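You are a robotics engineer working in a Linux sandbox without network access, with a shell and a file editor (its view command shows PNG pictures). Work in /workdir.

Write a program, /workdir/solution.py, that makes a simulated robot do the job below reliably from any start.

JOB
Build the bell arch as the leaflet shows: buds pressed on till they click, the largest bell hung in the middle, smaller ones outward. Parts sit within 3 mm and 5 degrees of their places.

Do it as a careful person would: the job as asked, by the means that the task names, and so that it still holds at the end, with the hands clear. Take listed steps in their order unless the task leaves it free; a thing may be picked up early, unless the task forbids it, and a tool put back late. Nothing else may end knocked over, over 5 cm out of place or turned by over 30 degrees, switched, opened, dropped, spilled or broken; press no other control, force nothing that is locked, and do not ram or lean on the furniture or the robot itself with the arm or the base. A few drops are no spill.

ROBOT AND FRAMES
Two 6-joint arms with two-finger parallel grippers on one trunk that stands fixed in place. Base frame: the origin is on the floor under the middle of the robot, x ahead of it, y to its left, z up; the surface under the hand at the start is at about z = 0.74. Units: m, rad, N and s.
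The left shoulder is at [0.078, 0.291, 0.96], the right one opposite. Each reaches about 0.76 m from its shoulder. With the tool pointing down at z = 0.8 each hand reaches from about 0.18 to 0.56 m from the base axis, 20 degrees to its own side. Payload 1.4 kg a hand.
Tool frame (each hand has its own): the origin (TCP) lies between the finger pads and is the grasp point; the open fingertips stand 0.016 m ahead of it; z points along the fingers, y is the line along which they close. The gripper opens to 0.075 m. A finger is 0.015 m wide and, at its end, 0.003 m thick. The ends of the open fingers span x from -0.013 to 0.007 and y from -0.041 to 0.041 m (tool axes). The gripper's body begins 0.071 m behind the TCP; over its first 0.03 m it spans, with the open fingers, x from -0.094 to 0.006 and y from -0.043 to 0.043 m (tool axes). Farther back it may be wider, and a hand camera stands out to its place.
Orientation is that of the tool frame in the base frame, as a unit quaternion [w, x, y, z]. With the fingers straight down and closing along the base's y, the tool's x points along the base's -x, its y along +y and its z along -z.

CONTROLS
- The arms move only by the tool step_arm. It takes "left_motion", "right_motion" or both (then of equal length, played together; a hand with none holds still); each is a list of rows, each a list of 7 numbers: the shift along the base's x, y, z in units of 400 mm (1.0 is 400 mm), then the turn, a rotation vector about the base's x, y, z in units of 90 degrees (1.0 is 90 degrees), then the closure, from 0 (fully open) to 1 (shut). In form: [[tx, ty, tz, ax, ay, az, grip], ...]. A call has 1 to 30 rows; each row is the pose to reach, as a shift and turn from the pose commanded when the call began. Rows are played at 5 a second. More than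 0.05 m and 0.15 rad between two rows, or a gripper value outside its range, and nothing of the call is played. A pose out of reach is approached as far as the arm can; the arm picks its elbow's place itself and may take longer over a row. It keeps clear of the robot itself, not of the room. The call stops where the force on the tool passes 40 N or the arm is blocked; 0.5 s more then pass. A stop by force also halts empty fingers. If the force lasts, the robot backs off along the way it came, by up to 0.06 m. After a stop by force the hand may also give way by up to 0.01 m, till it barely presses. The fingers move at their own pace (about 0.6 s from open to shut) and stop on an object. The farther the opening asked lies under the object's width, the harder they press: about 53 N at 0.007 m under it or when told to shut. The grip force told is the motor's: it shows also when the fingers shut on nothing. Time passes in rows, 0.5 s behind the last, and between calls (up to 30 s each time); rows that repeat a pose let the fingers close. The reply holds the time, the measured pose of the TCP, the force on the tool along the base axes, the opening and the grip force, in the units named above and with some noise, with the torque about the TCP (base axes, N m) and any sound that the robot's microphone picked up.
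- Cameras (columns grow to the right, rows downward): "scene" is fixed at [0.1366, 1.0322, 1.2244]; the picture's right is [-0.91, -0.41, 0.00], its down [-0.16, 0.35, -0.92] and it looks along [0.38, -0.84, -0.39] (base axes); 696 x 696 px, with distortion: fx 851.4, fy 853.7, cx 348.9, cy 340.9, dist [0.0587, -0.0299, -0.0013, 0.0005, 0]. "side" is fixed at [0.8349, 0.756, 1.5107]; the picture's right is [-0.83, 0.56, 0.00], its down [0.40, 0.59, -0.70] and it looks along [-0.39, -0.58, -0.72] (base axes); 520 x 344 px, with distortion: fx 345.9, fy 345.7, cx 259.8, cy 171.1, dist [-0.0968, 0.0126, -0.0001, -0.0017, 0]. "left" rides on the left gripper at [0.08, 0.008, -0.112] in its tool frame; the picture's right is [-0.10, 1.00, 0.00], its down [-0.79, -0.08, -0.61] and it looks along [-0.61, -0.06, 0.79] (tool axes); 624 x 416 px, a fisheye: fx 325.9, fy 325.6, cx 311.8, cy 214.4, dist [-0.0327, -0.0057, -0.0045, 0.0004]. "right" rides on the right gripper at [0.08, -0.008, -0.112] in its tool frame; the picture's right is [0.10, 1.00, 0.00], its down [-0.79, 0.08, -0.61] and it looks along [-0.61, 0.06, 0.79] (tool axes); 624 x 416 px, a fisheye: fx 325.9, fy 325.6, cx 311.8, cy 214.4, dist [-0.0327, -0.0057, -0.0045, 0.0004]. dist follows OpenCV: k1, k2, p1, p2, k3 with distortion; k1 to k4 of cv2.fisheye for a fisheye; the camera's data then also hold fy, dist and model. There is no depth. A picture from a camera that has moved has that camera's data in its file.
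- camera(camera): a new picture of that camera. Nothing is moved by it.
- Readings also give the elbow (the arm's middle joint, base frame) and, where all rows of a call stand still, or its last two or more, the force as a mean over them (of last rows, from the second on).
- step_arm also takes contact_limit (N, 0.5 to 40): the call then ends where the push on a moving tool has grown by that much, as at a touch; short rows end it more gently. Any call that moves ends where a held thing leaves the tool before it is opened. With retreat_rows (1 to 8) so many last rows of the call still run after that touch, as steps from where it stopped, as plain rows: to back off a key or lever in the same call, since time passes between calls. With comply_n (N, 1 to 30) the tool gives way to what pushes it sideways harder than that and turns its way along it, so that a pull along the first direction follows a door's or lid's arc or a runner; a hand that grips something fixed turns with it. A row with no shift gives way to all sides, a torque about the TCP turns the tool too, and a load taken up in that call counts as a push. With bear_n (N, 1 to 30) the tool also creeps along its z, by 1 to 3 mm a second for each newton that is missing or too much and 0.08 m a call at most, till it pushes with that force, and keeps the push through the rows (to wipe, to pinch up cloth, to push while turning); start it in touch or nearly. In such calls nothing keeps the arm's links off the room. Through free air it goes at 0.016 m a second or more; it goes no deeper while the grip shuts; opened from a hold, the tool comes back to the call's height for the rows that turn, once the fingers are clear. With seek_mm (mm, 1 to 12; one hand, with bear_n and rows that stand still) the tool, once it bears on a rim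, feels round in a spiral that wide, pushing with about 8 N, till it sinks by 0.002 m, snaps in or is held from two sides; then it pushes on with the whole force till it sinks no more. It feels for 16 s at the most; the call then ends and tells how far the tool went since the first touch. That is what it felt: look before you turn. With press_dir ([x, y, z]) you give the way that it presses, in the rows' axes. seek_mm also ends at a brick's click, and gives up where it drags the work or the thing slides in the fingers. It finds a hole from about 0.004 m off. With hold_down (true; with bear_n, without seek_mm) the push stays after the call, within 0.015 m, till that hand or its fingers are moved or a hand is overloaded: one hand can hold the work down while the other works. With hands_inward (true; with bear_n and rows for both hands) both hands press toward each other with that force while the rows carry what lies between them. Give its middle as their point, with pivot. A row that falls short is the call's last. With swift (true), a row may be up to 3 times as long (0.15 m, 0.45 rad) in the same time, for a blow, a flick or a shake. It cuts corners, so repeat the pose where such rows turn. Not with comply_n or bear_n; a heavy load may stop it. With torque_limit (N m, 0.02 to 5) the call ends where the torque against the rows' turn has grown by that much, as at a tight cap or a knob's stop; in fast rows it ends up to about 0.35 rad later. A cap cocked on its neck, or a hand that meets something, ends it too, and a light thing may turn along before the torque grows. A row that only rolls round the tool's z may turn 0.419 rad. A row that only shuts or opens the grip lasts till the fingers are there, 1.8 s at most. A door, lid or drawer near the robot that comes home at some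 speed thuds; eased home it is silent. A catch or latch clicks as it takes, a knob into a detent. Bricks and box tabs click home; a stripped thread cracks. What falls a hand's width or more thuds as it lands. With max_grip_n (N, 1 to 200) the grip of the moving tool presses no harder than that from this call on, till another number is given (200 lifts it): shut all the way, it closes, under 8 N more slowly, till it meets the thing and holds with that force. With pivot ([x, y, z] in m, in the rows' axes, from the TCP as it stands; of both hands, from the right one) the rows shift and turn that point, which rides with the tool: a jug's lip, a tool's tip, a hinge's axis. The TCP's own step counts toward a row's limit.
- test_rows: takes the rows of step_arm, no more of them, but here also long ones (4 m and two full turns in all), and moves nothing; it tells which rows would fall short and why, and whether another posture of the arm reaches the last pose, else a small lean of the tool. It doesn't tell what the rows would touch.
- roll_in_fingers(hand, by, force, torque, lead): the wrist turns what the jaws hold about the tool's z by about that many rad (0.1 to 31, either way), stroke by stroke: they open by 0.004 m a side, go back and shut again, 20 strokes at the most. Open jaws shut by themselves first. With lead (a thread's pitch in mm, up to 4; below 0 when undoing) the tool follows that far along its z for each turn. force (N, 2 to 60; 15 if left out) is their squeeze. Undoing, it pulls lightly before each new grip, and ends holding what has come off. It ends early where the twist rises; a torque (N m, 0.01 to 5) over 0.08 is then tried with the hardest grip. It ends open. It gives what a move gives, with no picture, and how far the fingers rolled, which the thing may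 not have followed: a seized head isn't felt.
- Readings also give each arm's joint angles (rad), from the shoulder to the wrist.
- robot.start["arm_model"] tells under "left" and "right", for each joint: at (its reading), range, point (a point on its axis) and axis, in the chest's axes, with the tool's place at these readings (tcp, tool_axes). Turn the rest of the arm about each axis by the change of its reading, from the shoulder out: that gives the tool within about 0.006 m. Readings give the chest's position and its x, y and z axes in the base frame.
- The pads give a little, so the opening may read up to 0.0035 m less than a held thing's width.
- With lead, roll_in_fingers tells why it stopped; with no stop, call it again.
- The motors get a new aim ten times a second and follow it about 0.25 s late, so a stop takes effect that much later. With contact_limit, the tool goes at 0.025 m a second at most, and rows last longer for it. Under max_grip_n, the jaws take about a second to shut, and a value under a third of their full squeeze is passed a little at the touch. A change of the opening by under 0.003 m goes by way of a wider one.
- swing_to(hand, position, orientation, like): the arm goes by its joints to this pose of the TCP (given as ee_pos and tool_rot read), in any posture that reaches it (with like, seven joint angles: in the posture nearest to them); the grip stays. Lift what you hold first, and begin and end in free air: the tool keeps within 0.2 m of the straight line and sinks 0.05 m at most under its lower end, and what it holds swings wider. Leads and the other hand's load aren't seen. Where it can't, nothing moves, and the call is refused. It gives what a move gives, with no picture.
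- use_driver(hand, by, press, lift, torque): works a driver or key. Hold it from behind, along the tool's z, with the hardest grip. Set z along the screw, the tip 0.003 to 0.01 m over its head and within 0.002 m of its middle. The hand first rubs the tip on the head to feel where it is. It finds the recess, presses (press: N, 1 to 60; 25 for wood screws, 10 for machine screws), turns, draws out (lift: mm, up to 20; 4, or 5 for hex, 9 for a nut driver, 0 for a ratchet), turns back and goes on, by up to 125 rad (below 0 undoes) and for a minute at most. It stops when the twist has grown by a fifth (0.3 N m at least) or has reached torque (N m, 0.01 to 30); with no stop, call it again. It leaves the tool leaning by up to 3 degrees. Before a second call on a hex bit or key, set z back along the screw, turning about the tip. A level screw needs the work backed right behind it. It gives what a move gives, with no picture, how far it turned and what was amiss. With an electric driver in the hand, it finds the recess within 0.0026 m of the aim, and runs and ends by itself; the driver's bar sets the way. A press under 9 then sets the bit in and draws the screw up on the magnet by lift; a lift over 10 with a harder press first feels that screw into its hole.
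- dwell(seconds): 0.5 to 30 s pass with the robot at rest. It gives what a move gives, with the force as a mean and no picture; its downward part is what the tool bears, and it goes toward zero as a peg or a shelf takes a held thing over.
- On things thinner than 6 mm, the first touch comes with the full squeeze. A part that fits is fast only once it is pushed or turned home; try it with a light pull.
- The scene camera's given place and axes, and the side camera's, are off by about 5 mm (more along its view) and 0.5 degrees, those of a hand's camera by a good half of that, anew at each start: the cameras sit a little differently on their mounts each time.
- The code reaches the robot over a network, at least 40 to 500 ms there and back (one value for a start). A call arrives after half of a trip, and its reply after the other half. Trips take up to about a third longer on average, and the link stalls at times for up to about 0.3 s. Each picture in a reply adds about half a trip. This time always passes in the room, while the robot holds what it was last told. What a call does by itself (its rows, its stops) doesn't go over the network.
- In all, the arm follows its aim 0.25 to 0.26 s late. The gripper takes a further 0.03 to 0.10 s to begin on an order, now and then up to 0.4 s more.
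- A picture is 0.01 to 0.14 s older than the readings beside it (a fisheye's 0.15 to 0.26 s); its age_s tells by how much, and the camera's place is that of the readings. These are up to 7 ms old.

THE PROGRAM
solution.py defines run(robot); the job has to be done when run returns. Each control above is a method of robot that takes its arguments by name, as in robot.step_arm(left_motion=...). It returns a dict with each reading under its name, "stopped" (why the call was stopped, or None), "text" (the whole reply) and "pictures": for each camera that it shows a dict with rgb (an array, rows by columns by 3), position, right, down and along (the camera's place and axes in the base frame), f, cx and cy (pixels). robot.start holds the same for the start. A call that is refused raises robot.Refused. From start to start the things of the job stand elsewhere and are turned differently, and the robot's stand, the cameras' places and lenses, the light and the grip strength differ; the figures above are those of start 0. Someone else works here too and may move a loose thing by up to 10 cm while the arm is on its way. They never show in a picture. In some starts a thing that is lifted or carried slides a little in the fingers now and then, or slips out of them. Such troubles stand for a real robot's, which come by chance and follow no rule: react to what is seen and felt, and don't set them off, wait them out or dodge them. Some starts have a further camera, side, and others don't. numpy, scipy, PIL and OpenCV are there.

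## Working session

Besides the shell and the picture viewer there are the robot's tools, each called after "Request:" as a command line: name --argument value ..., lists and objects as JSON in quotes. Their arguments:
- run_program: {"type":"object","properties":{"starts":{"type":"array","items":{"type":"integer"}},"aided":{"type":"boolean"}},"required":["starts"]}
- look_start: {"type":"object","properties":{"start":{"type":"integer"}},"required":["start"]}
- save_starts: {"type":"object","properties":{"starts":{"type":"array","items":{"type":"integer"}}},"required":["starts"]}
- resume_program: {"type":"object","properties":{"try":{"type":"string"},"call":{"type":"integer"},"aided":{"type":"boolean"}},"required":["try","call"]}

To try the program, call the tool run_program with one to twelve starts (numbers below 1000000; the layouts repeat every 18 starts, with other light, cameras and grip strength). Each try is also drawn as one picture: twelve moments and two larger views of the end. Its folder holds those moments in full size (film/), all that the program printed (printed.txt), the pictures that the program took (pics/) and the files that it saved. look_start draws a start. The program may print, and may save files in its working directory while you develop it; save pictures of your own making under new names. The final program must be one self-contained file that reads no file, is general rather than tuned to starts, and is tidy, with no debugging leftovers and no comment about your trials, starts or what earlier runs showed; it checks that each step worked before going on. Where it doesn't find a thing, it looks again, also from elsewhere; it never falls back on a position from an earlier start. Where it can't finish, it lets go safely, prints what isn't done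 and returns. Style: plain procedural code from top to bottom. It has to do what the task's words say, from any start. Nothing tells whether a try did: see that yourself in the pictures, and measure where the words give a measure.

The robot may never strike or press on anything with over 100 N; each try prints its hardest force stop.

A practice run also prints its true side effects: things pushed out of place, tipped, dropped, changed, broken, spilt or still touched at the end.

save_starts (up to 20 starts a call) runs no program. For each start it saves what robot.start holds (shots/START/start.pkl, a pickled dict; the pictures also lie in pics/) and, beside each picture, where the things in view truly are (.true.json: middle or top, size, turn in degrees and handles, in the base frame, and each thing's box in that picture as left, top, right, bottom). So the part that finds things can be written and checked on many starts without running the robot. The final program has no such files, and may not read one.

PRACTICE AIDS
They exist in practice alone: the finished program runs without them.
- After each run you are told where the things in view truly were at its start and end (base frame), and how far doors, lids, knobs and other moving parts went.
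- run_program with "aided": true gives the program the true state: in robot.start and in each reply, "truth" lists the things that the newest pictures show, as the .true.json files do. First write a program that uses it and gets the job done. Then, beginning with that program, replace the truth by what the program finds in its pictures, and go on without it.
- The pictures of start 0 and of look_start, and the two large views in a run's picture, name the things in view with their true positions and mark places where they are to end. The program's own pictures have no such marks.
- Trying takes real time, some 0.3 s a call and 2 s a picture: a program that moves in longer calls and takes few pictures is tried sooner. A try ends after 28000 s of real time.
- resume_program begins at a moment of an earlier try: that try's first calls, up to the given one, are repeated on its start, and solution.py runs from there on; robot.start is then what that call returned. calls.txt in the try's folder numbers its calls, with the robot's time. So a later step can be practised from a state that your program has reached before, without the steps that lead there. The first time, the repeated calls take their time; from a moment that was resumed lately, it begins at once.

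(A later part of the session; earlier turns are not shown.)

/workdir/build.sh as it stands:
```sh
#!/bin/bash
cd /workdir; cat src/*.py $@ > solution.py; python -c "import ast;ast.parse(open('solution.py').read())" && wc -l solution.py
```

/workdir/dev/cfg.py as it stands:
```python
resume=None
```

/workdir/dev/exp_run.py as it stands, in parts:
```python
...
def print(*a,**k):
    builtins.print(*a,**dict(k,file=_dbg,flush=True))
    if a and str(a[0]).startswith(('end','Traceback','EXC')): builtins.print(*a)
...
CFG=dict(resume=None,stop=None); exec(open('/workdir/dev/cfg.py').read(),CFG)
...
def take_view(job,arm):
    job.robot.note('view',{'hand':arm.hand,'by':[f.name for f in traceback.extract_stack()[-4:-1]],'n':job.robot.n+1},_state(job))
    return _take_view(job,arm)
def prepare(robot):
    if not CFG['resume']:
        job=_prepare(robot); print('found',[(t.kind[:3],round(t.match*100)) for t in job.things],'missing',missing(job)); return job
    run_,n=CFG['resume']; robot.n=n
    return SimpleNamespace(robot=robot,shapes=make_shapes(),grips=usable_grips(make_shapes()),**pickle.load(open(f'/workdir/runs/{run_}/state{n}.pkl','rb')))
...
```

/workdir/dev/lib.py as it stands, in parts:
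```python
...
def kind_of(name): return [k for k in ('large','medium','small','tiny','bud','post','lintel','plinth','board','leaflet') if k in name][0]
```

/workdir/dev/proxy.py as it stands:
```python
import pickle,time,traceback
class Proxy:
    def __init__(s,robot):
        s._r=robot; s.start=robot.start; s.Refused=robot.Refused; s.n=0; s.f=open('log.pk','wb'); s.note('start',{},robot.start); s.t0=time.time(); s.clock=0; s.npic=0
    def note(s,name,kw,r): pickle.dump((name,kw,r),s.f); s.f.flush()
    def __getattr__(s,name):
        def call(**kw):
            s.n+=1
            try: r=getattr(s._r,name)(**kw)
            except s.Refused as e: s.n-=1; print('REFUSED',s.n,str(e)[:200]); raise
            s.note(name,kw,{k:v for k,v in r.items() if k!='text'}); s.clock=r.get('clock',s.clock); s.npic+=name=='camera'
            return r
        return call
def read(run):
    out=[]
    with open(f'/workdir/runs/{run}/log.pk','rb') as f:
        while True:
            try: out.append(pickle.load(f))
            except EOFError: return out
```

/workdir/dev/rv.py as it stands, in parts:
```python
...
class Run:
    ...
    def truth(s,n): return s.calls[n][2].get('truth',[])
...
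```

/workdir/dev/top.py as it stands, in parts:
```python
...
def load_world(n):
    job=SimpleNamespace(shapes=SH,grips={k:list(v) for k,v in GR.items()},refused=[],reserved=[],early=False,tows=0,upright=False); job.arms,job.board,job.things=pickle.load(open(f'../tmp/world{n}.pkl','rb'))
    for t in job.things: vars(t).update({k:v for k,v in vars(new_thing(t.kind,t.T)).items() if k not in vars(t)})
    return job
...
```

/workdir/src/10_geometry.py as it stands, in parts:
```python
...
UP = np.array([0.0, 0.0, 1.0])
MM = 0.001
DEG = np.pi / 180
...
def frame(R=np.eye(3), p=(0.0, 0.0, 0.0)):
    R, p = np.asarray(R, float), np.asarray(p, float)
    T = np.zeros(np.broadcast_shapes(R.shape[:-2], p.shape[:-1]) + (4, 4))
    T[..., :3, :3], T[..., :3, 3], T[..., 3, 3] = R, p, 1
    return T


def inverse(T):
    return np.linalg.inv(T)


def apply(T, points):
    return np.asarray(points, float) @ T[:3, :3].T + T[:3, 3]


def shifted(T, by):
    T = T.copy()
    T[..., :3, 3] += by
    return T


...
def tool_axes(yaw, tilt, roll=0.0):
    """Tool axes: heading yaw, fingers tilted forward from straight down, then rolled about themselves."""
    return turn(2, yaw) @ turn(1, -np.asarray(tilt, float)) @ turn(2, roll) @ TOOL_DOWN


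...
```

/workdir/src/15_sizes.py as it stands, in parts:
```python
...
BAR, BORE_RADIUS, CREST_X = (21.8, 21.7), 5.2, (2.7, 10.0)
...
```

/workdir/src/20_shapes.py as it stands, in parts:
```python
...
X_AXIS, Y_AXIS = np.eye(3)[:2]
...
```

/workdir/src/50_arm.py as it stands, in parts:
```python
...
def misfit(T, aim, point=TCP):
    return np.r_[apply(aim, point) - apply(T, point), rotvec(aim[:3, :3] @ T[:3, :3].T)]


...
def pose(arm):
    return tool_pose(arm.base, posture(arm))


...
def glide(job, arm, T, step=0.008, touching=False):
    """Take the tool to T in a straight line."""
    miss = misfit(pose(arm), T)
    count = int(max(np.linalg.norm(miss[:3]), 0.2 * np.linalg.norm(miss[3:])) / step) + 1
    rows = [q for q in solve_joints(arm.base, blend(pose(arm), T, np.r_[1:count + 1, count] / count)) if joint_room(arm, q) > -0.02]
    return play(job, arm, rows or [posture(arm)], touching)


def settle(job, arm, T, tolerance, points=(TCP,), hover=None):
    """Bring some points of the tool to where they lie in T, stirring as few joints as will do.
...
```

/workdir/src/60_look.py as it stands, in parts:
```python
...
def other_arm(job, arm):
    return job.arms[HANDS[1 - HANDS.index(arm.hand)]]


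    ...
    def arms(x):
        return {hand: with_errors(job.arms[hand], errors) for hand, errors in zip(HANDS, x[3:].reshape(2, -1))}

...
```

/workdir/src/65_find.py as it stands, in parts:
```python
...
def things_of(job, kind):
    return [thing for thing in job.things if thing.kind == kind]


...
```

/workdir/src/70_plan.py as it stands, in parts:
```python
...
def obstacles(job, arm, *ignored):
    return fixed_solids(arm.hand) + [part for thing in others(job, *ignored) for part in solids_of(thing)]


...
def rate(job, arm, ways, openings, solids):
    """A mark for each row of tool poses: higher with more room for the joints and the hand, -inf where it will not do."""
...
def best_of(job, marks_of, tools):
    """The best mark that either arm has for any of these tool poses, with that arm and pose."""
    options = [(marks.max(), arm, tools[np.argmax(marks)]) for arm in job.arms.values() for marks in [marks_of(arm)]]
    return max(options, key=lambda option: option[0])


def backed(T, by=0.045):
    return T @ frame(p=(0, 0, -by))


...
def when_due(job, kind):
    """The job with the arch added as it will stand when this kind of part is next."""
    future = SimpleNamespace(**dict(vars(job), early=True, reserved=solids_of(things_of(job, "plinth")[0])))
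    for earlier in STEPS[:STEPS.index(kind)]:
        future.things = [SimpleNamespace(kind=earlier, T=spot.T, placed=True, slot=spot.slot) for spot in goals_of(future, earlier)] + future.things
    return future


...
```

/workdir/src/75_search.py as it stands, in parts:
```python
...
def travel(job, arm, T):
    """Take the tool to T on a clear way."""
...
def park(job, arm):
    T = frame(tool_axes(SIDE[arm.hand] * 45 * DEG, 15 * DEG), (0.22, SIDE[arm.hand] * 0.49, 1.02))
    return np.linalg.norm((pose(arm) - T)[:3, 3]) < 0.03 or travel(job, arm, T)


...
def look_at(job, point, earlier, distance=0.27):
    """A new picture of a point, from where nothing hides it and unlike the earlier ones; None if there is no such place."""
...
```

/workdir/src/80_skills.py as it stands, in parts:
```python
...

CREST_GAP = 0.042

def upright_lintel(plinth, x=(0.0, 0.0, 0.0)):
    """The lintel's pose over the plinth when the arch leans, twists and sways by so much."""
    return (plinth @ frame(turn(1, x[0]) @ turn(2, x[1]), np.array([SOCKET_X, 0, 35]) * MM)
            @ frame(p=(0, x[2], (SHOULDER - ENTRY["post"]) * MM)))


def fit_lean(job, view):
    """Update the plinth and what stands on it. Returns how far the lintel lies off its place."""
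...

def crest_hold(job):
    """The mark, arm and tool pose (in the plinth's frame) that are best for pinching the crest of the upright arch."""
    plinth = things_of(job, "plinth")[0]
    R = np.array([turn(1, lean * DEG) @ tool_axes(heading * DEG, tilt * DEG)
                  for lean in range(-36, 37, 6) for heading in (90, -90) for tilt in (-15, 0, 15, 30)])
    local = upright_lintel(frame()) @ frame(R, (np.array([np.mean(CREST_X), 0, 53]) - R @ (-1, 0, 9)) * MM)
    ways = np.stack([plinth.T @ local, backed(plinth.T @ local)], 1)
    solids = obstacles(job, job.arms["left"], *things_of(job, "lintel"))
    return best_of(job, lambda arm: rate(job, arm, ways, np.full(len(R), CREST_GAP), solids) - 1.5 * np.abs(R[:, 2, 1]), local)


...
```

```bash
cd /workdir/dev && cat > t73.py <<'E'
from rv import *
def dev(tr,st):
    for t in tr: st[(t['name'],round(t['centre'][1]*20) if 'post' in t['name'] or 'bud' in t['name'] else 0)]=t
def show(R,n,P):
    out=[]
    yaw=(P['yaw']+90)*DEG; ax=np.array([np.cos(yaw),np.sin(yaw),0]); ay=np.array([-np.sin(yaw),np.cos(yaw),0])
    for t in R.truth(n):
        k=kind_of(t['name']); d=(np.array(t['centre'])-P['centre'])*1000
        if k in('lintel','bud','post') and d[2]>80: out.append(f"{k[0]}{d@ax-(-1.4 if k=='lintel' else 18):+.1f}/{t.get('tilt')}")
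    return ' '.join(out)
for s in sys.argv[1:]:
    R=Run(s); print('==',s); P=None; last=''
    for n,v in R.views.items():
        for t in R.truth(n):
            if 'plinth' in t['name']: P=t
        if P is not None and (set(v['by'])&{'straighten','set_upright'} or 'put_in' in v['by']):
            o=show(R,n,P)
            if o!=last and 'l' in o: print(n,v['by'][-1][:6],o,end=' | ')
            last=o
    print()
E
python t73.py 012_start{20,32,25,29,19,18,22}; python - <<'E'
import sys; sys.path.insert(0,'/workdir/dev')
from rv import *
R=Run('012_start29'); n=max(R.views); print(R.truth(n)[:5])
E
```

```text
== 012_start20
134 line_u p-0.0/0 p-1.2/0 l-5.1/1 | 140 line_u p-0.0/0 p-1.2/0 l-0.8/0 | 150 is_dow p-0.0/0 p-1.2/0 l+0.4/0 | 153 put_in p-0.0/0 p-1.2/0 l-0.6/0 | 170 line_u p-0.0/0 p-1.2/0 l-0.6/0 b-0.6/1 | 173 line_u p-0.0/0 p-1.2/0 l-0.6/0 b-1.4/1 | 183 put_in p-0.0/0 p-1.2/0 l-0.6/0 b-1.2/0 | 246 line_u p+0.9/0 p-0.3/0 l+0.4/0 b-0.3/0 b+1.3/0 | 250 line_u p+0.9/0 p-0.3/0 l+0.4/0 b-0.3/0 b+2.1/1 | 257 put_in p+0.9/0 p-0.3/0 l+0.4/0 b-0.3/0 b+0.7/0 | 346 line_u p+0.9/0 p-0.3/0 l+0.4/0 b-0.3/0 b+0.9/0 | 387 put_in p+0.9/0 p-0.3/0 l+0.4/1 b-0.3/0 b+0.9/0 | 599 line_u p-0.0/0 p-1.2/0 l-0.6/1 b-1.2/0 b-0.0/0 | 614 put_in p-0.0/0 p-1.2/0 l-1.5/1 b-2.2/0 b-1.0/0 | 631 line_u p-0.0/0 p-1.2/0 l-1.5/1 b-2.2/0 b-0.0/0 | 644 put_in p-3.2/2 p-4.2/2 l-7.6/3 b-8.3/2 b-7.3/2 | 688 line_u p-2.2/2 p-3.2/2 l-5.7/2 b-6.3/2 b-5.1/2 | 744 line_u p-4.2/3 p-5.4/3 l-8.6/4 b-9.3/3 b-8.3/3 | 767 hang p-4.2/3 p-5.2/3 l-8.6/4 b-9.3/3 b-8.3/3 | 770 put_in p-4.2/3 p-5.2/3 l-8.6/4 b-10.3/3 b-8.3/3 | 783 straig p-0.0/0 p-2.2/0 l-0.6/0 b-2.2/0 b-0.0/0 | 788 look_a p-4.2/3 p-5.2/3 l-8.6/4 b-10.3/3 b-8.3/3 | 797 straig p-0.0/0 p-1.2/0 l+0.6/0 b-0.1/0 b-0.0/0 | 802 look_a p-3.2/2 p-4.2/2 l-6.6/3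 b-8.3/2 b-7.3/2 | 811 straig p-0.0/0 p-1.2/0 l+0.6/0 b-1.1/0 b-0.0/0 | 816 look_a p-3.2/2 p-4.2/2 l-6.6/3 b-8.3/2 b-6.1/2 | 
== 012_start32
312 line_u p-0.0/0 p-0.0/0 l-1.6/0 | 316 line_u p-0.0/0 p-0.0/0 l-0.6/1 | 321 is_dow p-0.0/0 p+1.0/0 l+1.4/0 | 324 put_in p-0.0/0 p+1.0/0 l+0.4/0 | 338 line_u p-0.0/0 p+1.0/0 l+0.4/0 b-2.0/1 | 340 line_u p-0.0/0 p+1.0/0 l+0.4/0 b+1.0/3 | 342 line_u p-0.0/0 p+1.0/0 l+0.4/0 b+1.0/4 | 350 line_u p-0.0/0 p-0.0/0 l+0.4/0 b+3.0/3 | 352 line_u p-0.0/0 p-0.0/0 l+0.4/0 b+2.0/3 | 362 put_in p-0.0/0 p+1.0/0 l+0.4/0 b+1.0/0 | 409 line_u p-0.0/0 p+1.0/0 l+0.4/0 b-1.0/1 b+1.0/0 | 412 line_u p-0.0/0 p+1.0/0 l+0.4/0 b-0.0/1 b+1.0/0 | 422 put_in p-1.0/0 p+1.0/0 l+0.4/0 b-1.0/0 b+1.0/0 | 447 hang p-1.0/0 p+1.0/0 l+0.4/0 b-0.0/0 b+1.0/0 | 450 put_in p-1.0/0 p+1.0/0 l+0.4/0 b-1.0/0 b+1.0/0 | 494 hang p-0.0/0 p+1.0/0 l+0.4/0 b-1.0/0 b+1.0/0 | 497 put_in p-1.0/0 p+1.0/0 l+0.4/1 b-1.0/0 b+1.0/0 | 552 hang p-0.0/0 p+1.0/0 l+0.4/1 b-0.0/0 b+1.0/0 | 555 put_in p-0.0/0 p+1.0/0 l+0.4/1 b-1.0/0 b+1.0/0 | 582 hang p-0.0/0 p+1.0/0 l+0.4/1 b-0.0/0 b+1.0/0 | 585 put_in p-0.0/0 p+1.0/0 l+0.4/1 b-1.0/0 b+1.0/0 | 642 line_u p-0.0/0 p+1.0/0 l+0.4/1 b-1.0/0 b-0.0/0 | 659 put_in p-1.0/0 p-0.0/0 l-0.6/1 b-1.0/0 b-0.0/0 | 854 line_u p-1.0/0 p-0.0/0 l-0.6/1 b-2.0/0 b-0.0/0 | 859 hang p-1.0/1 p-0.0/1 l-1.6/1 b-2.0/1 b-1.0/1 | 862 put_in p-1.0/1 p-0.0/1 l-1.6/2 b-2.0/1 b-1.0/1 | 881 straig p+3.0/2 p+4.0/3 l+8.4/3 b+7.0/2 b+8.0/3 | 886 look_a p-3.0/2 p-0.0/1 l-4.6/3 b-7.0/2 b-2.0/3 | 897 straig p+1.0/1 p+1.0/0 l+3.4/4 b+2.0/1 b+1.0/0 | 902 look_a p-1.0/0 p+1.0/0 l-1.6/4 b-1.0/0 b-0.0/0 | 910 straig p+2.0/2 p+1.0/1 l+4.4/5 b+5.0/2 b+2.0/1 | 915 look_a p-1.0/1 p-0.0/1 l-2.6/4 b-2.0/1 b-1.0/1 | 
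== 012_start25
349 line_u p+0.7/0 p-0.8/0 l-4.7/3 | 352 line_u p+0.7/0 p-0.8/0 l-1.0/2 | 356 line_u p+0.7/0 p-0.8/0 l+1.2/2 | 369 is_dow p+1.6/1 p+0.2/0 l+1.4/0 | 372 put_in p+1.6/0 p+0.2/0 l+0.4/0 | 392 line_u p+1.6/0 p+0.2/0 l+0.4/0 b+0.8/2 | 398 line_u p+1.6/0 p+0.0/1 l+2.2/1 b+1.8/1 | 415 put_in p+0.7/0 p-1.0/0 l-0.8/0 b-1.0/0 | 464 line_u p+0.7/0 p-1.0/0 l-0.8/0 b+1.4/1 b-1.0/0 | 467 line_u p+0.7/0 p-1.0/0 l-0.8/0 b+0.9/1 b-1.0/0 | 474 put_in p+0.7/0 p-1.0/0 l-0.8/0 b+0.7/0 b-1.0/0 | 523 put_in p+0.7/0 p-1.0/0 l-0.8/1 b+0.7/0 b-1.0/0 | 673 put_in p-2.5/2 p-4.1/3 l-7.8/3 b-6.4/3 b-8.2/3 | 706 line_u p-3.5/4 p-6.1/4 l-11.0/5 b-10.5/4 b-12.1/4 | 720 put_in p-3.5/4 p-6.1/4 l-11.9/5 b-10.5/4 b-12.1/4 | 731 straig p+1.6/0 p-1.0/0 l-0.8/4 b+1.4/0 b-1.2/0 | 736 look_a p+0.7/1 p-1.0/1 l-2.7/4 b-0.5/1 b-2.2/1 | 
== 012_start29
328 line_u p+0.7/0 p-0.6/0 l+1.5/2 | 333 line_u p+0.7/0 p-0.6/0 l+0.5/3 | 344 is_dow p+1.6/1 p-0.7/1 l+1.3/1 | 347 put_in p+0.7/0 p-0.6/0 l-0.6/0 | 363 line_u p+0.7/0 p-0.6/0 l-0.6/0 b+3.3/1 | 366 line_u p+0.7/0 p-0.6/0 l-0.6/0 b-0.6/1 | 378 line_u p+0.7/0 p-0.6/0 l-0.6/0 b-1.6/1 | 387 put_in p+0.7/0 p-0.6/0 l-0.6/0 b-0.6/0 | 405 line_u p+0.7/0 p-0.6/0 l-0.6/0 b-1.2/1 b-0.6/0 | 408 line_u p+0.7/0 p-0.6/0 l-0.6/0 b+1.6/2 b-0.6/0 | 419 put_in p+0.7/0 p-0.6/0 l-0.6/0 b+0.6/0 b-0.6/0 | 433 line_u p+0.7/0 p-0.6/0 l-0.6/0 b+0.7/0 b-0.6/0 | 467 put_in p+0.7/0 p-0.6/0 l-0.6/1 b+0.7/0 b-0.6/0 | 516 put_in p+0.7/0 p-0.6/0 l-1.6/1 b-0.3/0 b-0.6/0 | 551 line_u p+0.7/0 p-0.6/0 l-0.6/1 b+0.7/0 b-0.6/0 | 560 put_in p-0.3/0 p-0.6/0 l-1.6/1 b-0.3/0 b-1.6/0 | 584 put_in p-1.3/2 p-2.6/2 l-5.6/3 b-4.3/2 b-5.6/2 | 617 line_u p-3.3/3 p-4.6/3 l-9.6/4 b-9.4/3 b-9.6/3 | 627 hang p-4.3/3 p-4.6/3 l-9.6/4 b-9.4/3 b-9.6/3 | 639 straig p-0.4/1 p-4.6/3 l-5.6/4 b-3.4/4 b-8.7/3 | 644 look_a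 p-1.3/1 p-4.6/3 l-6.6/4 b-3.4/4 b-9.6/3 | 655 straig p-0.4/1 p-1.6/1 l-3.6/4 b-2.4/4 b-4.7/4 | 661 look_a p-3.4/3 p-4.6/3 l-8.6/6 b-8.4/6 b-9.6/6 | 672 straig p+4.6/3 p+0.4/1 l+5.4/0 b+9.6/0 b+1.3/0 | 677 look_a p-0.3/0 p-0.6/1 l-2.6/4 b-2.4/4 b-1.6/1 | 
== 012_start19
158 line_u p-0.4/0 p+1.4/1 l+0.5/3 | 161 line_u p-0.4/0 p+1.4/1 l+3.6/2 | 163 line_u p-0.4/0 p+1.4/1 l+2.5/3 | 178 line_u p-0.3/0 p+0.4/0 l-0.8/2 | 182 line_u p-0.3/0 p+0.4/0 l-1.5/2 | 194 line_u p-0.3/0 p+0.4/0 l+1.5/2 | 207 is_dow p+1.6/2 p+3.4/3 l+5.3/0 | 210 put_in p-0.3/0 p+0.4/0 l+0.3/0 | 225 line_u p-0.3/0 p+0.4/0 l+0.3/0 b-2.8/1 | 229 line_u p-0.3/0 p+0.4/0 l+0.3/0 b+0.6/1 | 240 put_in p-0.3/0 p-0.6/0 l-0.6/0 b-0.6/0 | 256 line_u p-0.3/0 p-0.6/0 l-0.6/0 b+3.0/1 b-0.6/0 | 259 line_u p-0.3/0 p-0.6/0 l-0.6/0 b+1.6/2 b-0.6/0 | 269 put_in p-0.3/0 p-0.6/0 l-0.6/0 b-0.3/0 b-0.6/0 | 365 put_in p-0.3/0 p-0.6/0 l-0.6/0 b-0.4/0 b-0.6/0 | 410 put_in p-0.4/0 p-0.6/0 l-0.6/1 b-0.4/0 b-0.6/0 | 486 put_in p-0.4/0 p-0.6/0 l-0.6/1 b-0.3/0 b-0.6/0 | 499 line_u p-0.4/0 p-0.6/0 l-0.6/1 b-0.4/0 b-0.6/0 | 507 put_in p-1.4/1 p-1.6/1 l-3.6/2 b-3.4/1 b-2.6/1 | 540 line_u p-2.4/1 p-1.6/1 l-3.6/2 b-4.4/1 b-3.6/1 | 551 put_in p-2.4/1 p-1.6/1 l-4.6/2 b-4.4/1 b-3.6/1 | 561 straig p-0.4/0 p+0.4/0 l-1.7/4 b-0.4/0 b+0.3/0 | 566 look_a p-0.4/0 p+0.4/0 l-1.6/4 b-1.4/0 b-0.6/0 | 
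== 012_start18
122 line_u p+0.0/0 p+0.0/0 l-0.6/2 | 127 line_u p+0.0/0 p+0.0/0 l+1.4/2 | 136 is_dow p+3.0/3 p+4.0/3 l+7.4/0 | 139 put_in p+0.0/0 p+0.0/0 l+0.4/0 | 156 line_u p+0.0/0 p+0.0/0 l+0.4/0 b+1.0/2 | 161 line_u p+0.0/0 p+0.0/0 l+0.4/0 b+2.0/1 | 173 put_in p+0.0/0 p+0.0/0 l+0.4/0 b+0.0/0 | 189 line_u p+0.0/0 p+0.0/0 l+0.4/0 b+4.0/1 b+0.0/0 | 191 line_u p+0.0/0 p+0.0/0 l+0.4/0 b+1.0/2 b+0.0/0 | 204 put_in p+0.0/0 p+0.0/0 l+0.4/0 b+0.0/0 b+0.0/0 | 286 put_in p+0.0/0 p+0.0/0 l-0.6/1 b+0.0/0 b+0.0/0 | 448 hang p+0.0/0 p+0.0/0 l-0.6/1 b-1.0/0 b+0.0/0 | 473 line_u p-1.0/0 p+0.0/0 l-0.6/1 b-1.0/0 b+0.0/0 | 482 put_in p-1.0/0 p+0.0/0 l-1.6/1 b-1.0/0 b-1.0/0 | 519 line_u p-1.0/0 p+0.0/0 l-0.6/1 b-1.0/0 b+0.0/0 | 528 put_in p-1.0/0 p+0.0/0 l-1.6/1 b-2.0/0 b-1.0/0 | 536 straig p+0.0/0 p+0.0/0 l+0.4/1 b+0.0/0 b+0.0/0 | 541 look_a p+0.0/0 p+0.0/0 l-0.6/1 b-1.0/0 b+0.0/0 | 
== 012_start22
124 line_u p+0.1/0 p+0.9/0 l-5.6/2 | 127 line_u p+0.1/0 p+0.9/0 l+0.4/1 | 132 line_u p+0.1/0 p+0.9/0 l+0.4/2 | 144 line_u p+1.1/0 p+0.9/0 l-2.6/1 | 159 line_u p+0.1/0 p+0.9/0 l+2.4/1 | 163 line_u p+0.1/0 p+0.9/0 l+0.4/1 | 176 is_dow p+1.2/1 p+1.9/1 l+3.4/0 | 179 put_in p+0.1/0 p+0.9/0 l+1.4/0 | 224 line_u p+0.1/0 p+0.9/0 l+1.4/0 b+1.9/1 | 226 line_u p+0.1/0 p+0.9/0 l+1.4/0 b+0.9/0 | 237 put_in p+0.1/0 p-0.1/0 l+0.4/0 b-0.1/0 | 297 line_u p+0.1/0 p-0.1/0 l+0.4/0 b-0.1/0 b-0.8/2 | 300 line_u p+0.1/0 p-0.1/0 l+0.4/0 b-0.1/0 b+0.1/2 | 314 put_in p+0.1/0 p-0.1/0 l+0.4/0 b+0.9/0 b+0.1/0 | 337 put_in p+0.1/0 p-0.1/0 l+0.4/0 b-0.1/0 b+0.1/0 | 368 put_in p+0.1/0 p-0.1/0 l+0.4/1 b-0.1/0 b+0.1/0 | 420 put_in p+0.1/0 p-0.1/0 l-0.6/1 b-0.1/0 b+0.1/0 | 433 line_u p+0.1/0 p-0.1/0 l+0.4/1 b-0.1/0 b+0.1/0 | 441 put_in p+0.1/0 p-0.1/0 l-0.6/1 b-0.1/0 b+0.1/0 | 469 put_in p-0.9/1 p-1.1/1 l-3.6/2 b-3.1/1 b-3.9/1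 | 504 line_u p-3.9/3 p-4.1/3 l-8.6/4 b-9.1/3 b-8.9/3 | 514 put_in p-3.9/3 p-4.1/3 l-8.6/4 b-9.1/3 b-9.9/3 | 522 straig p+0.1/0 p-0.1/0 l+1.4/0 b-0.1/0 b+1.1/0 | 527 look_a p-3.9/3 p-3.1/3 l-7.6/4 b-9.1/3 b-8.9/3 | 540 straig p+3.1/2 p+2.9/1 l+5.4/1 b+4.9/1 b+5.1/2 | 545 look_a p-0.9/1 p-1.1/1 l-2.6/2 b-3.1/1 b-2.9/1 | 
[{'name': 'rosewood plinth', 'centre': [0.441, 0.044, 0.775], 'size': [0.39, 0.1, 0.035], 'yaw': -87.0, 'tilt': 0, 'foot_top_z': [0.758, 0.793]}, {'name': 'turned post', 'centre': [0.45, 0.21, 0.863], 'size': [0.03, 0.029, 0.179], 'yaw': 164.0, 'tilt': 0, 'foot_top_z': [0.773, 0.952]}, {'name': 'turned post', 'centre': [0.467, -0.12, 0.863], 'size': [0.03, 0.029, 0.179], 'yaw': -130.0, 'tilt': 1, 'foot_top_z': [0.773, 0.952]}, {'name': 'lintel', 'centre': [0.437, 0.044, 0.949], 'size': [0.37, 0.061, 0.064], 'yaw': -87.0, 'tilt': 4, 'foot_top_z': [0.915, 0.983]}, {'name': 'tiny brass bell', 'centre': [0.414, 0.172, 0.908], 'size': [0.024, 0.024, 0.045], 'yaw': 93.0, 'tilt': 0, 'foot_top_z': [0.886, 0.931]}]
```

```bash
cd /workdir && python - <<'E'
s=open('src/80_skills.py').read()
a=s.index('def crest_hold(job):')
s=s[:a]+'''def crest_push(job):
    """The mark, arm and tool pose (in the plinth's frame) that are best for touching the upright crest with the shut fingertips."""
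    plinth = things_of(job, "plinth")[0]
    R = plinth.T[:3, :3].T @ np.array([tool_axes(yaw * DEG, tilt * DEG) for yaw in range(-60, 61, 10) for tilt in range(0, 46, 5)])
    tips = np.vstack([job.shapes[finger]["spots"] for finger in ("finger_a", "finger_b")]) @ R.transpose(0, 2, 1)
    lowest = tips[..., 2].min(1)
    foremost = np.where(tips[..., 2] < lowest[:, None] + 0.018, tips[..., 0], -1).max(1)
    local = upright_lintel(frame()) @ frame(R, np.array([CREST_X[0], 18, 37]) * MM - np.c_[foremost, 0.016 * R[:, 1, 2], lowest])
    ways = np.stack([plinth.T @ shifted(local, by) for by in (TIP_BACK * X_AXIS, -CREST_CLEAR * X_AXIS, 0.03 * UP - CREST_CLEAR * X_AXIS)], 1)
    solids = obstacles(job, job.arms["left"], *things_of(job, "lintel"))
    return best_of(job, lambda arm: rate(job, arm, ways, np.zeros(len(R)), solids) - np.abs(R[:, 0, 1]) + 0.5 * R[:, 0, 2], local)


def straighten(job):
    """Tip the arch back as far as its play allows and ease it forward again: so its pegs come to bear on the backs of their holes."""
    plinth, (mark, arm, local) = things_of(job, "plinth")[0], crest_push(job)
    arm.asked = 0.0
    print("  crest", mark, arm.hand, local[:3, 2])
    if np.isinf(mark) or not (park(job, other_arm(job, arm)) and travel(job, arm, plinth.T @ shifted(local, 0.03 * UP - CREST_CLEAR * X_AXIS))):
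        return
    fit_lean(job, take_view(job, arm))
    clear, back = (plinth.T @ shifted(local, by * X_AXIS) for by in (-CREST_CLEAR, TIP_BACK))
    glide(job, arm, clear)
    settle(job, arm, clear, 0.002)
    for step in (0.002, 0.002, 0.001):
        glide(job, arm, back, step, touching=True)
    print("  pushed", misfit(pose(arm), back)[:3] * 1000, arm.force)
    fit_lean(job, take_view(job, arm))
    glide(job, arm, clear, 0.0008)
    glide(job, arm, backed(clear), 0.012)


def set_upright(job):
    """The posts have play in their sockets, so the bells' weight can leave the arch leaning. True once it stands straight."""
    plinth = things_of(job, "plinth")[0]
    for _ in range(3):
        straighten(job)
        view = look_at(job, apply(plinth.T, 0.11 * UP), [], 0.3)
        lean = fit_lean(job, view) @ plinth.T[:3, 0] if view else 0.0
        if abs(lean) < 0.002:
            break
    return abs(lean) < 0.003
'''
s=s.replace('CREST_GAP = 0.042','CREST_CLEAR, TIP_BACK = 0.024, 0.015')
open('src/80_skills.py','w').write(s)
E
cat > dev/exp_up.py <<'E'


def _truth(job,tag):
    arm=job.arms['left']; tr={}
    r=job.robot.camera(camera='scene'); P=[t for t in r['truth'] if 'plinth' in t['name']]
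    out=[]
    if P:
        P=P[0]; yaw=(P['yaw']+90)*DEG; ax=np.array([np.cos(yaw),np.sin(yaw),0]); out.append(f"P{P['centre']}/{P.get('tilt')}")
        for t in r['truth']:
            d=(np.array(t['centre'])-P['centre'])*1000
            for k in('lintel','bud','post'):
                if k in t['name']: out.append(f"{k[0]}{d@ax-(-1.4 if k=='lintel' else 18):+.1f}/{t.get('tilt')}")
    print('end',tag,*out)
def _go(robot):
    job=prepare(robot); _truth(job,'before'); _fit=fit_lean
    def spy(job,view): r=_fit(job,view); _truth(job,'view'); return r
    globals()['fit_lean']=spy
    for back in CFG['backs']:
        globals()['TIP_BACK']=back; straighten(job); _truth(job,f'after {back}')
        view = look_at(job, apply(things_of(job,'plinth')[0].T, 0.11 * UP), [], 0.3); _fit(job,view)
        robot.dwell(seconds=30); _truth(job,'30 s')
_run=_go
E
printf "resume=('012_start22',514)\nbacks=[0.015,0.019]\n" > dev/cfg.py; ./build.sh dev/exp_run.py dev/exp_up.py; cd dev; python - <<'E'
from top import *
for n in range(18):
    try: job=load_world(n)
    except Exception: continue
    if n in(7,14): continue
    fut=when_due(job,'tiny'); fut.things=[t for t in fut.things if t.placed or t.kind in('plinth','leaflet')]
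    m,arm,L=crest_push(fut); print(n,round(m,2),arm.hand[0],L[:3,2],((inverse(upright_lintel(frame()))@L)[:3,3]*1000).round(),end=' | ')
E
```

```text
2315 solution.py
0 1.81 l [ 0.71 -0.   -0.71] [-12.  18.  53.] | 1 1.71 l [ 0.7  -0.04 -0.71] [-12.  19.  53.] | 2 1.25 l [-0.33  0.01 -0.94] [-4. 18. 54.] | 3 1.72 l [ 0.71  0.01 -0.71] [-12.  18.  53.] | 4 1.8 l [ 0.71  0.01 -0.7 ] [-12.  18.  53.] | 5 1.78 l [ 0.7   0.   -0.72] [-12.  18.  53.] | 6 1.77 l [ 0.7   0.01 -0.72] [-12.  18.  53.] | 8 1.8 l [ 0.7  -0.02 -0.71] [-12.  18.  53.] | 11 1.69 l [ 0.69 -0.04 -0.72] [-12.  19.  53.] | 12 1.8 l [ 0.7  -0.01 -0.71] [-12.  18.  53.] | 13 1.76 l [ 0.7   0.   -0.71] [-12.  18.  53.] | 16 1.83 l [ 0.7  -0.   -0.71] [-12.  18.  53.] | 17 1.79 l [ 0.7  -0.01 -0.71] [-12.  18.  53.] | 
```

Request:
resume_program --try "012_start22" --call 514 --aided true

```text
start 22: the program ran to its end; ended at 970 s after 35 calls; force stops 0; side effects: none; picture: runs/013_start22/film.png
truly, at the start (base frame, m): rosewood plinth middle [0.453, 0.21, 0.775], turned -91.0 degrees; turned post middle [0.429, 0.545, 0.847], turned 162.0 degrees; turned post middle [0.49, -0.182, 0.847], turned 98.0 degrees; lintel middle [0.298, 0.241, 0.79], turned 94.0 degrees; tiny brass bell middle [0.279, -0.037, 0.78], turned -91.0 degrees; small brass bell middle [0.523, 0.533, 0.783], turned -98.0 degrees; medium brass bell middle [0.423, -0.172, 0.786], turned 30.0 degrees; large brass bell middle [0.456, 0.609, 0.789], turned 111.0 degrees; medium brass bell middle [0.385, 0.607, 0.786], turned 63.0 degrees; small brass bell middle [0.322, -0.004, 0.783], turned -179.0 degrees; tiny brass bell middle [0.399, -0.108, 0.78], turned -40.0 degrees; brass bud middle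 [0.381, 0.373, 0.778], turned -79.0 degrees; brass bud middle [0.318, -0.182, 0.778], turned 101.0 degrees; blue felt board middle [0.383, 0.211, 0.755], turned -91.0 degrees
truly, at the end (base frame, m): rosewood plinth middle [0.454, 0.21, 0.775], turned -91.0 degrees; turned post middle [0.475, 0.374, 0.862], turned 141.0 degrees; turned post middle [0.47, 0.045, 0.862], turned 114.0 degrees; lintel middle [0.453, 0.21, 0.95], turned -91.0 degrees; tiny brass bell middle [0.438, 0.339, 0.91], turned -91.0 degrees; small brass bell middle [0.437, 0.296, 0.907], turned -91.0 degrees; medium brass bell middle [0.437, 0.253, 0.905], turned 89.0 degrees; large brass bell middle [0.436, 0.21, 0.902], turned 89.0 degrees; medium brass bell middle [0.435, 0.167, 0.905], turned 89.0 degrees; small brass bell middle [0.434, 0.124, 0.907], turned -91.0 degrees; tiny brass bell middle [0.434, 0.082, 0.91], turned -91.0 degrees; brass bud middle [0.47, 0.045, 0.961], turned -141.0 degrees; brass bud middle [0.475, 0.374, 0.961], turned 98.0 degrees; blue felt board middle [0.383, 0.211, 0.755], turned -91.0 degrees; bell arch leaflet middle [0.731, 0.244, 0.873], turned -76.0 degrees
end before P[0.453, 0.21, 0.775]/0 p-3.9/3 p-4.1/3 l-8.6/4 b-9.1/3 b-9.9/3
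end view P[0.453, 0.21, 0.775]/0 p-3.9/3 p-4.1/3 l-8.6/4 b-9.1/3 b-9.9/3
end view P[0.454, 0.21, 0.776]/1 p+9.1/6 p+8.9/6 l+19.4/6 b+19.9/6 b+20.1/6
end after 0.015 P[0.454, 0.21, 0.775]/0 p+0.1/0 p-0.1/0 l+0.4/1 b-0.1/0 b+0.1/0
end 30 s P[0.454, 0.21, 0.775]/0 p+0.1/0 p-0.1/0 l+0.4/1 b-0.1/0 b+0.1/0
end view P[0.454, 0.21, 0.775]/0 p+0.1/0 p-0.1/0 l+0.4/1 b-0.1/0 b+0.1/0
end view P[0.454, 0.21, 0.777]/2 p+10.1/7 p+10.9/7 l+22.4/7 b+22.9/7 b+23.1/7
end after 0.019 P[0.454, 0.21, 0.775]/0 p+0.1/0 p+0.9/0 l+0.4/1 b+0.9/0 b+0.1/0
end 30 s P[0.454, 0.21, 0.775]/0 p+0.1/0 p+0.9/0 l+0.4/1 b+0.9/0 b+0.1/0
end 549 969.9 181 left None
```

```bash
cd /workdir; sed -i 's/CREST_CLEAR, TIP_BACK = 0.024, 0.015/CREST_CLEAR, TIP_BACK = 0.024, 0.012/' src/80_skills.py; cat runs/013_start22/dbg.txt | grep -v "^end"; printf "resume=('012_start20',770)\nbacks=[0.012,0.009]\n" > dev/cfg.py; ./build.sh dev/exp_run.py dev/exp_up.py
```

```text
  crest 1.8033524467243942 left [ 0.7  0.  -0.7]
  lean 0.52 [-4.5  1.2  0.2] 0.31063929749079866
  pushed [ 0.5 -0.1  2. ] [-8.9  1.  -0.8]
  lean 0.47 [ 5.1  0.7 -0. ] 0.2977931577747626
  lean 0.48 [0.5 0.1 0.3] 0.1860694300378287
  crest 1.7980730450337086 left [ 0.7  0.  -0.7]
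  lean 0.5 [-1.3  1.6  1. ] 0.3138416997682749
  pushed [ 3.  -0.3  4.6] [-2.1  1.5  3.5]
  lean 0.48 [5.9 1.9 0.1] 0.2980295556164276
  lean 0.5 [ 0.3 -0.1  0.3] 0.17331036871158154
2315 solution.py
```

Request:
resume_program --try "012_start20" --call 770 --aided true

```text
start 20: the program ran to its end; ended at 1631 s after 36 calls; force stops 1, the hardest at 40 N; side effects: none; picture: runs/014_start20/film.png
truly, at the start (base frame, m): rosewood plinth middle [0.459, 0.2, 0.775], turned 101.0 degrees; turned post middle [0.526, 0.557, 0.847], turned 59.0 degrees; turned post middle [0.432, -0.178, 0.847], turned 116.0 degrees; lintel middle [0.29, 0.209, 0.799], turned -90.0 degrees; tiny brass bell middle [0.289, -0.066, 0.78], turned -146.0 degrees; small brass bell middle [0.286, 0.511, 0.783], turned 148.0 degrees; medium brass bell middle [0.492, -0.193, 0.786], turned 3.0 degrees; large brass bell middle [0.457, 0.701, 0.752], turned -4.0 degrees; medium brass bell middle [0.347, 0.562, 0.786], turned -80.0 degrees; small brass bell middle [0.274, -0.012, 0.783], turned 115.0 degrees; tiny brass bell middle [0.355, -0.21, 0.78], turned -51.0 degrees; brass bud middle [0.426, 0.548, 0.778], turned 46.0 degrees; brass bud middle [0.568, -0.093, 0.75], turned 76.0 degrees; blue felt board middle [0.374, 0.21, 0.755], turned -90.0 degrees
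truly, at the end (base frame, m): rosewood plinth middle [0.459, 0.2, 0.775], turned 101.0 degrees; turned post middle [0.409, 0.358, 0.862], turned 40.0 degrees; turned post middle [0.474, 0.034, 0.862], turned 138.0 degrees; lintel middle [0.461, 0.199, 0.95], turned 101.0 degrees; tiny brass bell middle [0.453, 0.329, 0.91], turned -79.0 degrees; small brass bell middle [0.495, 0.118, 0.907], turned 101.0 degrees; medium brass bell middle [0.486, 0.16, 0.905], turned -79.0 degrees; large brass bell middle [0.478, 0.203, 0.902], turned -79.0 degrees; medium brass bell middle [0.47, 0.245, 0.905], turned -79.0 degrees; small brass bell middle [0.461, 0.287, 0.907], turned -79.0 degrees; tiny brass bell middle [0.503, 0.076, 0.91], turned -79.0 degrees; brass bud middle [0.474, 0.034, 0.961], turned -63.0 degrees; brass bud middle [0.409, 0.358, 0.961], turned -23.0 degrees; blue felt board middle [0.374, 0.21, 0.755], turned -90.0 degrees; bell arch leaflet middle [0.69, 0.342, 0.873], turned -82.0 degrees
end before P[0.459, 0.2, 0.775]/0 p-4.2/3 p-5.2/3 l-8.6/4 b-10.3/3 b-8.3/3
end view P[0.459, 0.2, 0.775]/0 p-4.2/3 p-5.2/3 l-8.6/4 b-10.3/3 b-8.3/3
end view P[0.459, 0.2, 0.775]/0 p+4.1/3 p+2.9/3 l+8.7/3 b+8.0/3 b+9.2/3
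end after 0.012 P[0.459, 0.2, 0.775]/0 p+0.9/0 p-1.1/0 l-0.4/1 b-1.1/0 b+0.9/0
end 30 s P[0.459, 0.2, 0.775]/0 p+0.9/0 p-1.1/0 l-0.4/1 b-1.1/0 b+0.9/0
end view P[0.459, 0.2, 0.775]/0 p+0.9/0 p-1.1/0 l-0.4/1 b-1.1/0 b+0.9/0
end view P[0.459, 0.2, 0.775]/0 p+4.1/3 p+2.9/3 l+9.8/3 b+9.1/3 b+10.1/3
end after 0.009 P[0.459, 0.2, 0.775]/0 p+0.9/0 p-1.1/0 l-0.4/1 b-1.1/0 b+0.9/0
end 30 s P[0.459, 0.2, 0.775]/0 p+0.9/0 p-1.1/0 l-0.4/1 b-1.1/0 b+0.9/0
end 806 1630.2 166 left None
```

```bash
cd /workdir && sed -i 's/CREST_CLEAR, TIP_BACK = 0.024, 0.012/CREST_CLEAR, TIP_BACK = 0.024, 0.013/' src/80_skills.py; echo "resume=None" > dev/cfg.py; echo == 20; grep -v -E "^  (home|down|check)" runs/012_start20/dbg.txt | sed -n '8,75p' | cut -c1-105; echo == 18;  grep -B4 -A6 "failed" runs/012_start18/dbg.txt | cut -c1-105; echo == 22;  grep -B2 -A6 "failed" runs/012_start22/dbg.txt | cut -c1-105
```

```text
== 20
  lower -1 0 True [1.5 0.9 4.1] [ 0.5 -0.4  1.8] []
#95 t161 r279 lintel rest left crest 0 p0.0 m0.4 from [309. 209. 784.]
  take [0.2 0.8 0.8] 7.8 0.65
#118 t208 r342 lintel goal 0 left hooks 16 p0.0 m0.2 from [292. 239. 776.]
  take [-0.1  0.5  0.3] 46.6 0.61
  lower 0 0 True [ 0.1  0.5 14.9] [-0.8 -0.3 -2.2] []
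#153 t260 r422 bud goal 1 left base 30 p0.0 m0.2 from [427. 549. 771.]
  take [-1.1  0.2 -1.6] 20.4 0.75
  lower 0 0 True [-2.4  0.8 10. ] [-1.2  0.5  0.4] []
#183 t310 r506 bud rest right side 114 p0.0 m1.3 from [563. -92. 750.]
  take [-0.1 -0.  -0.2] 20.7 0.49
#205 t365 r569 bud rest left side 65 p13.5 m0.9 from [292. 243. 769.]
  take [ 4.   3.  -1.5] 20.7 0.77
#230 t417 r642 bud goal -1 left base 30 p0.0 m0.2 from [338. 177. 777.]
  take [-0.7  1.3  0.4] 20.7 0.74
  lower 0 0 True [-0.8 -0.3  4.9] [-3.2 -1.6 -0.5] []
#257 t458 r721 large rest left skirt 142 p0.0 m1.4 from [457. 691. 752.]
  take [-0.1  0.7  2.5] 40.3 0.59
  failed 0.0403 ['snap']
#281 t513 r784 large rest left skirt 128 p0.0 m1.4 from [456. 691. 760.]
  take [ 1.1 -0.3 -0.7] 32.2 0.5
#306 t558 r839 large rest left skirt 86 p30.0 m1.0 from [337. 414. 775.]
#308 t573 r862 large rest left skirt 86 p30.0 m1.0 from [332. 413. 774.]
  take [-3.8 -1.5 -0.2] 30.7 0.63
#329 t614 r908 large goal 0 left ring 20 p0.0 m0.2 from [416. 482. 782.]
#331 t618 r913 large goal 0 left ring 20 p0.0 m0.2 from [413. 481. 775.]
  take [0.9 1.4 1.5] 21.5 0.62
  hang [-0.9 -0.8  2.5]
#360 t669 r983 medium goal -1 left ring 20 p0.0 m0.4 from [348. 563. 769.]
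  take [-0.2 -1.4  1.1] 21.5 0.68
  hang [ 0.4 -1.2  1.4]
#389 t721 r1052 medium rest right ring 30 p0.0 m0.6 from [ 493. -194.  773.]
  take [-2.  -1.3 -1.6] 21.1 0.71
  failed 0.0011 []
  LOSE #410-414 medium [ 448. -135.  842.] [ 475. -155.  774.]
#414 t765 r1104 medium rest right ring 30 p0.0 m0.6 from [ 475. -155.  774.]
  take [-1.7 -0.2 -0.7] 21.5 0.76
#435 t804 r1156 medium goal 1 left ring 20 p0.0 m0.4 from [414. -60. 775.]
  LOSE #439-444 medium [414. -60. 775.] [ 396. -130.  773.]
#444 t829 r1187 medium goal 1 left ring 20 p0.0 m0.5 from [ 396. -130.  773.]
  take [-4.4  4.8 -8.3] 21.1 0.71
  hang [-1.8  0.3  5.9]
#479 t890 r1263 small goal -2 left ring 30 p0.0 m0.3 from [287. 512. 770.]
  take [-1.6  1.5 -0.6] 21.5 0.73
  failed 0.0 ['snap', 'thud']
  LOSE #496-501 small [507. 367. 986.] [500. 413. 768.]
#504 t948 r1324 small goal -2 left ring 20 p0.0 m0.4 from [273. -12. 771.]
  take [-0.   3.4 -1.1] 21.5 0.65
  hang [-0.6 -3.9  3. ]
#540 t1014 r1426 small rest left rim 0 p0.0 m1.6 from [500. 413. 768.]
  take [ 1.5  0.6 -0.4] 27.8 0.61
#561 t1067 r1502 small rest left skirt -58 p-19.5 m1.0 from [413. 478. 771.]
  take [ 0.1 -1.7 -0.4] 22.2 0.58
#582 t1112 r1558 small goal 2 left ring 30 p0.0 m0.4 from [296. 362. 774.]
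  take [-1.3  0.2  0.9] 21.5 0.71
  hang [-1.7 -1.2  4. ]
#616 t1170 r1636 tiny goal -3 left ring 10 p0.0 m0.4 from [288. -66. 769.]
  take [-0.5  0.9  1.5] 21.5 0.62
  hang [-0.7 -0.2  1.7]
#644 t1218 r1696 tiny rest right ring 30 p0.0 m1.2 from [ 355. -211.  769.]
  take [-1.1 -0.4  0.2] 21.5 0.74
#665 t1257 r1745 tiny goal 3 left ring 30 p12.0 m1.0 from [ 416. -121.  770.]
  take [-1.   0.2 -1.7] 21.5 0.72
  failed 0.0215 ['snap', 'thud']
#701 t1336 r1878 tiny rest left ring 30 p0.0 m7.1 from [ 414. -124.  771.]
  take [-0.7 -0.6 -0.8] 21.5 0.73
#726 t1402 r1978 tiny goal 3 left ring -10 p-34.0 m6.8 from [298.  -0. 771.]
  take [-0.7 -1.2  2. ] 21.5 0.38
== 18
  lower 0 0 True [ 1.2 -0.7 10.2] [-7.3  0.1 -3.5] []
  check bud 0.58 86 [-0.2  0.   0.6] [ 0.1 -0.2 -0. ]
#204 t382 r563 large goal 0 left ring 30 p0.0 m0.2 from [447. 567. 774.]
  take [-2.5 -1.  -1.8] 21.4 0.75
  failed 0.0 ['snap', 'thud']
  LOSE #222-227 large [382. 182. 894.] [369. 246. 775.]
#229 t436 r617 large goal 0 left ring 30 p0.0 m0.2 from [369. 246. 775.]
  take [-2.1  0.2 -0.6] 21.8 0.65
  hang [-2.2 -0.5  2.9]
  check large 0.58 169 [ 1.6 -0.  -0.4] [-0.2 -1.  -1. ]
#260 t489 r677 medium goal 1 left ring 30 p0.0 m0.3 from [419. 446. 771.]
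== 22
#179 t286 r480 bud goal -1 left base 30 p0.0 m0.2 from [ 318. -182.  772.]
  take [-0.2  0.3  0.4] 20.4 0.73
  failed 0.0 []
  LOSE #197-202 bud [398. -89. 906.] [ 336. -128.  769.]
#205 t332 r537 bud goal -1 left base 30 p0.0 m0.2 from [382. 373. 773.]
  take [-0.9 -0.   0.5] 20.5 0.66
  lower 0 0 True [ 0.4 -0.1  8.7] [-1.4 -0.3  0.8] []
  check bud 0.54 89 [-0.2 -0.1  0.9] [ 0.1 -1.2 -0. ]
#237 t384 r617 bud rest left side -72 p0.0 m1.3 from [ 336. -128.  769.]
```

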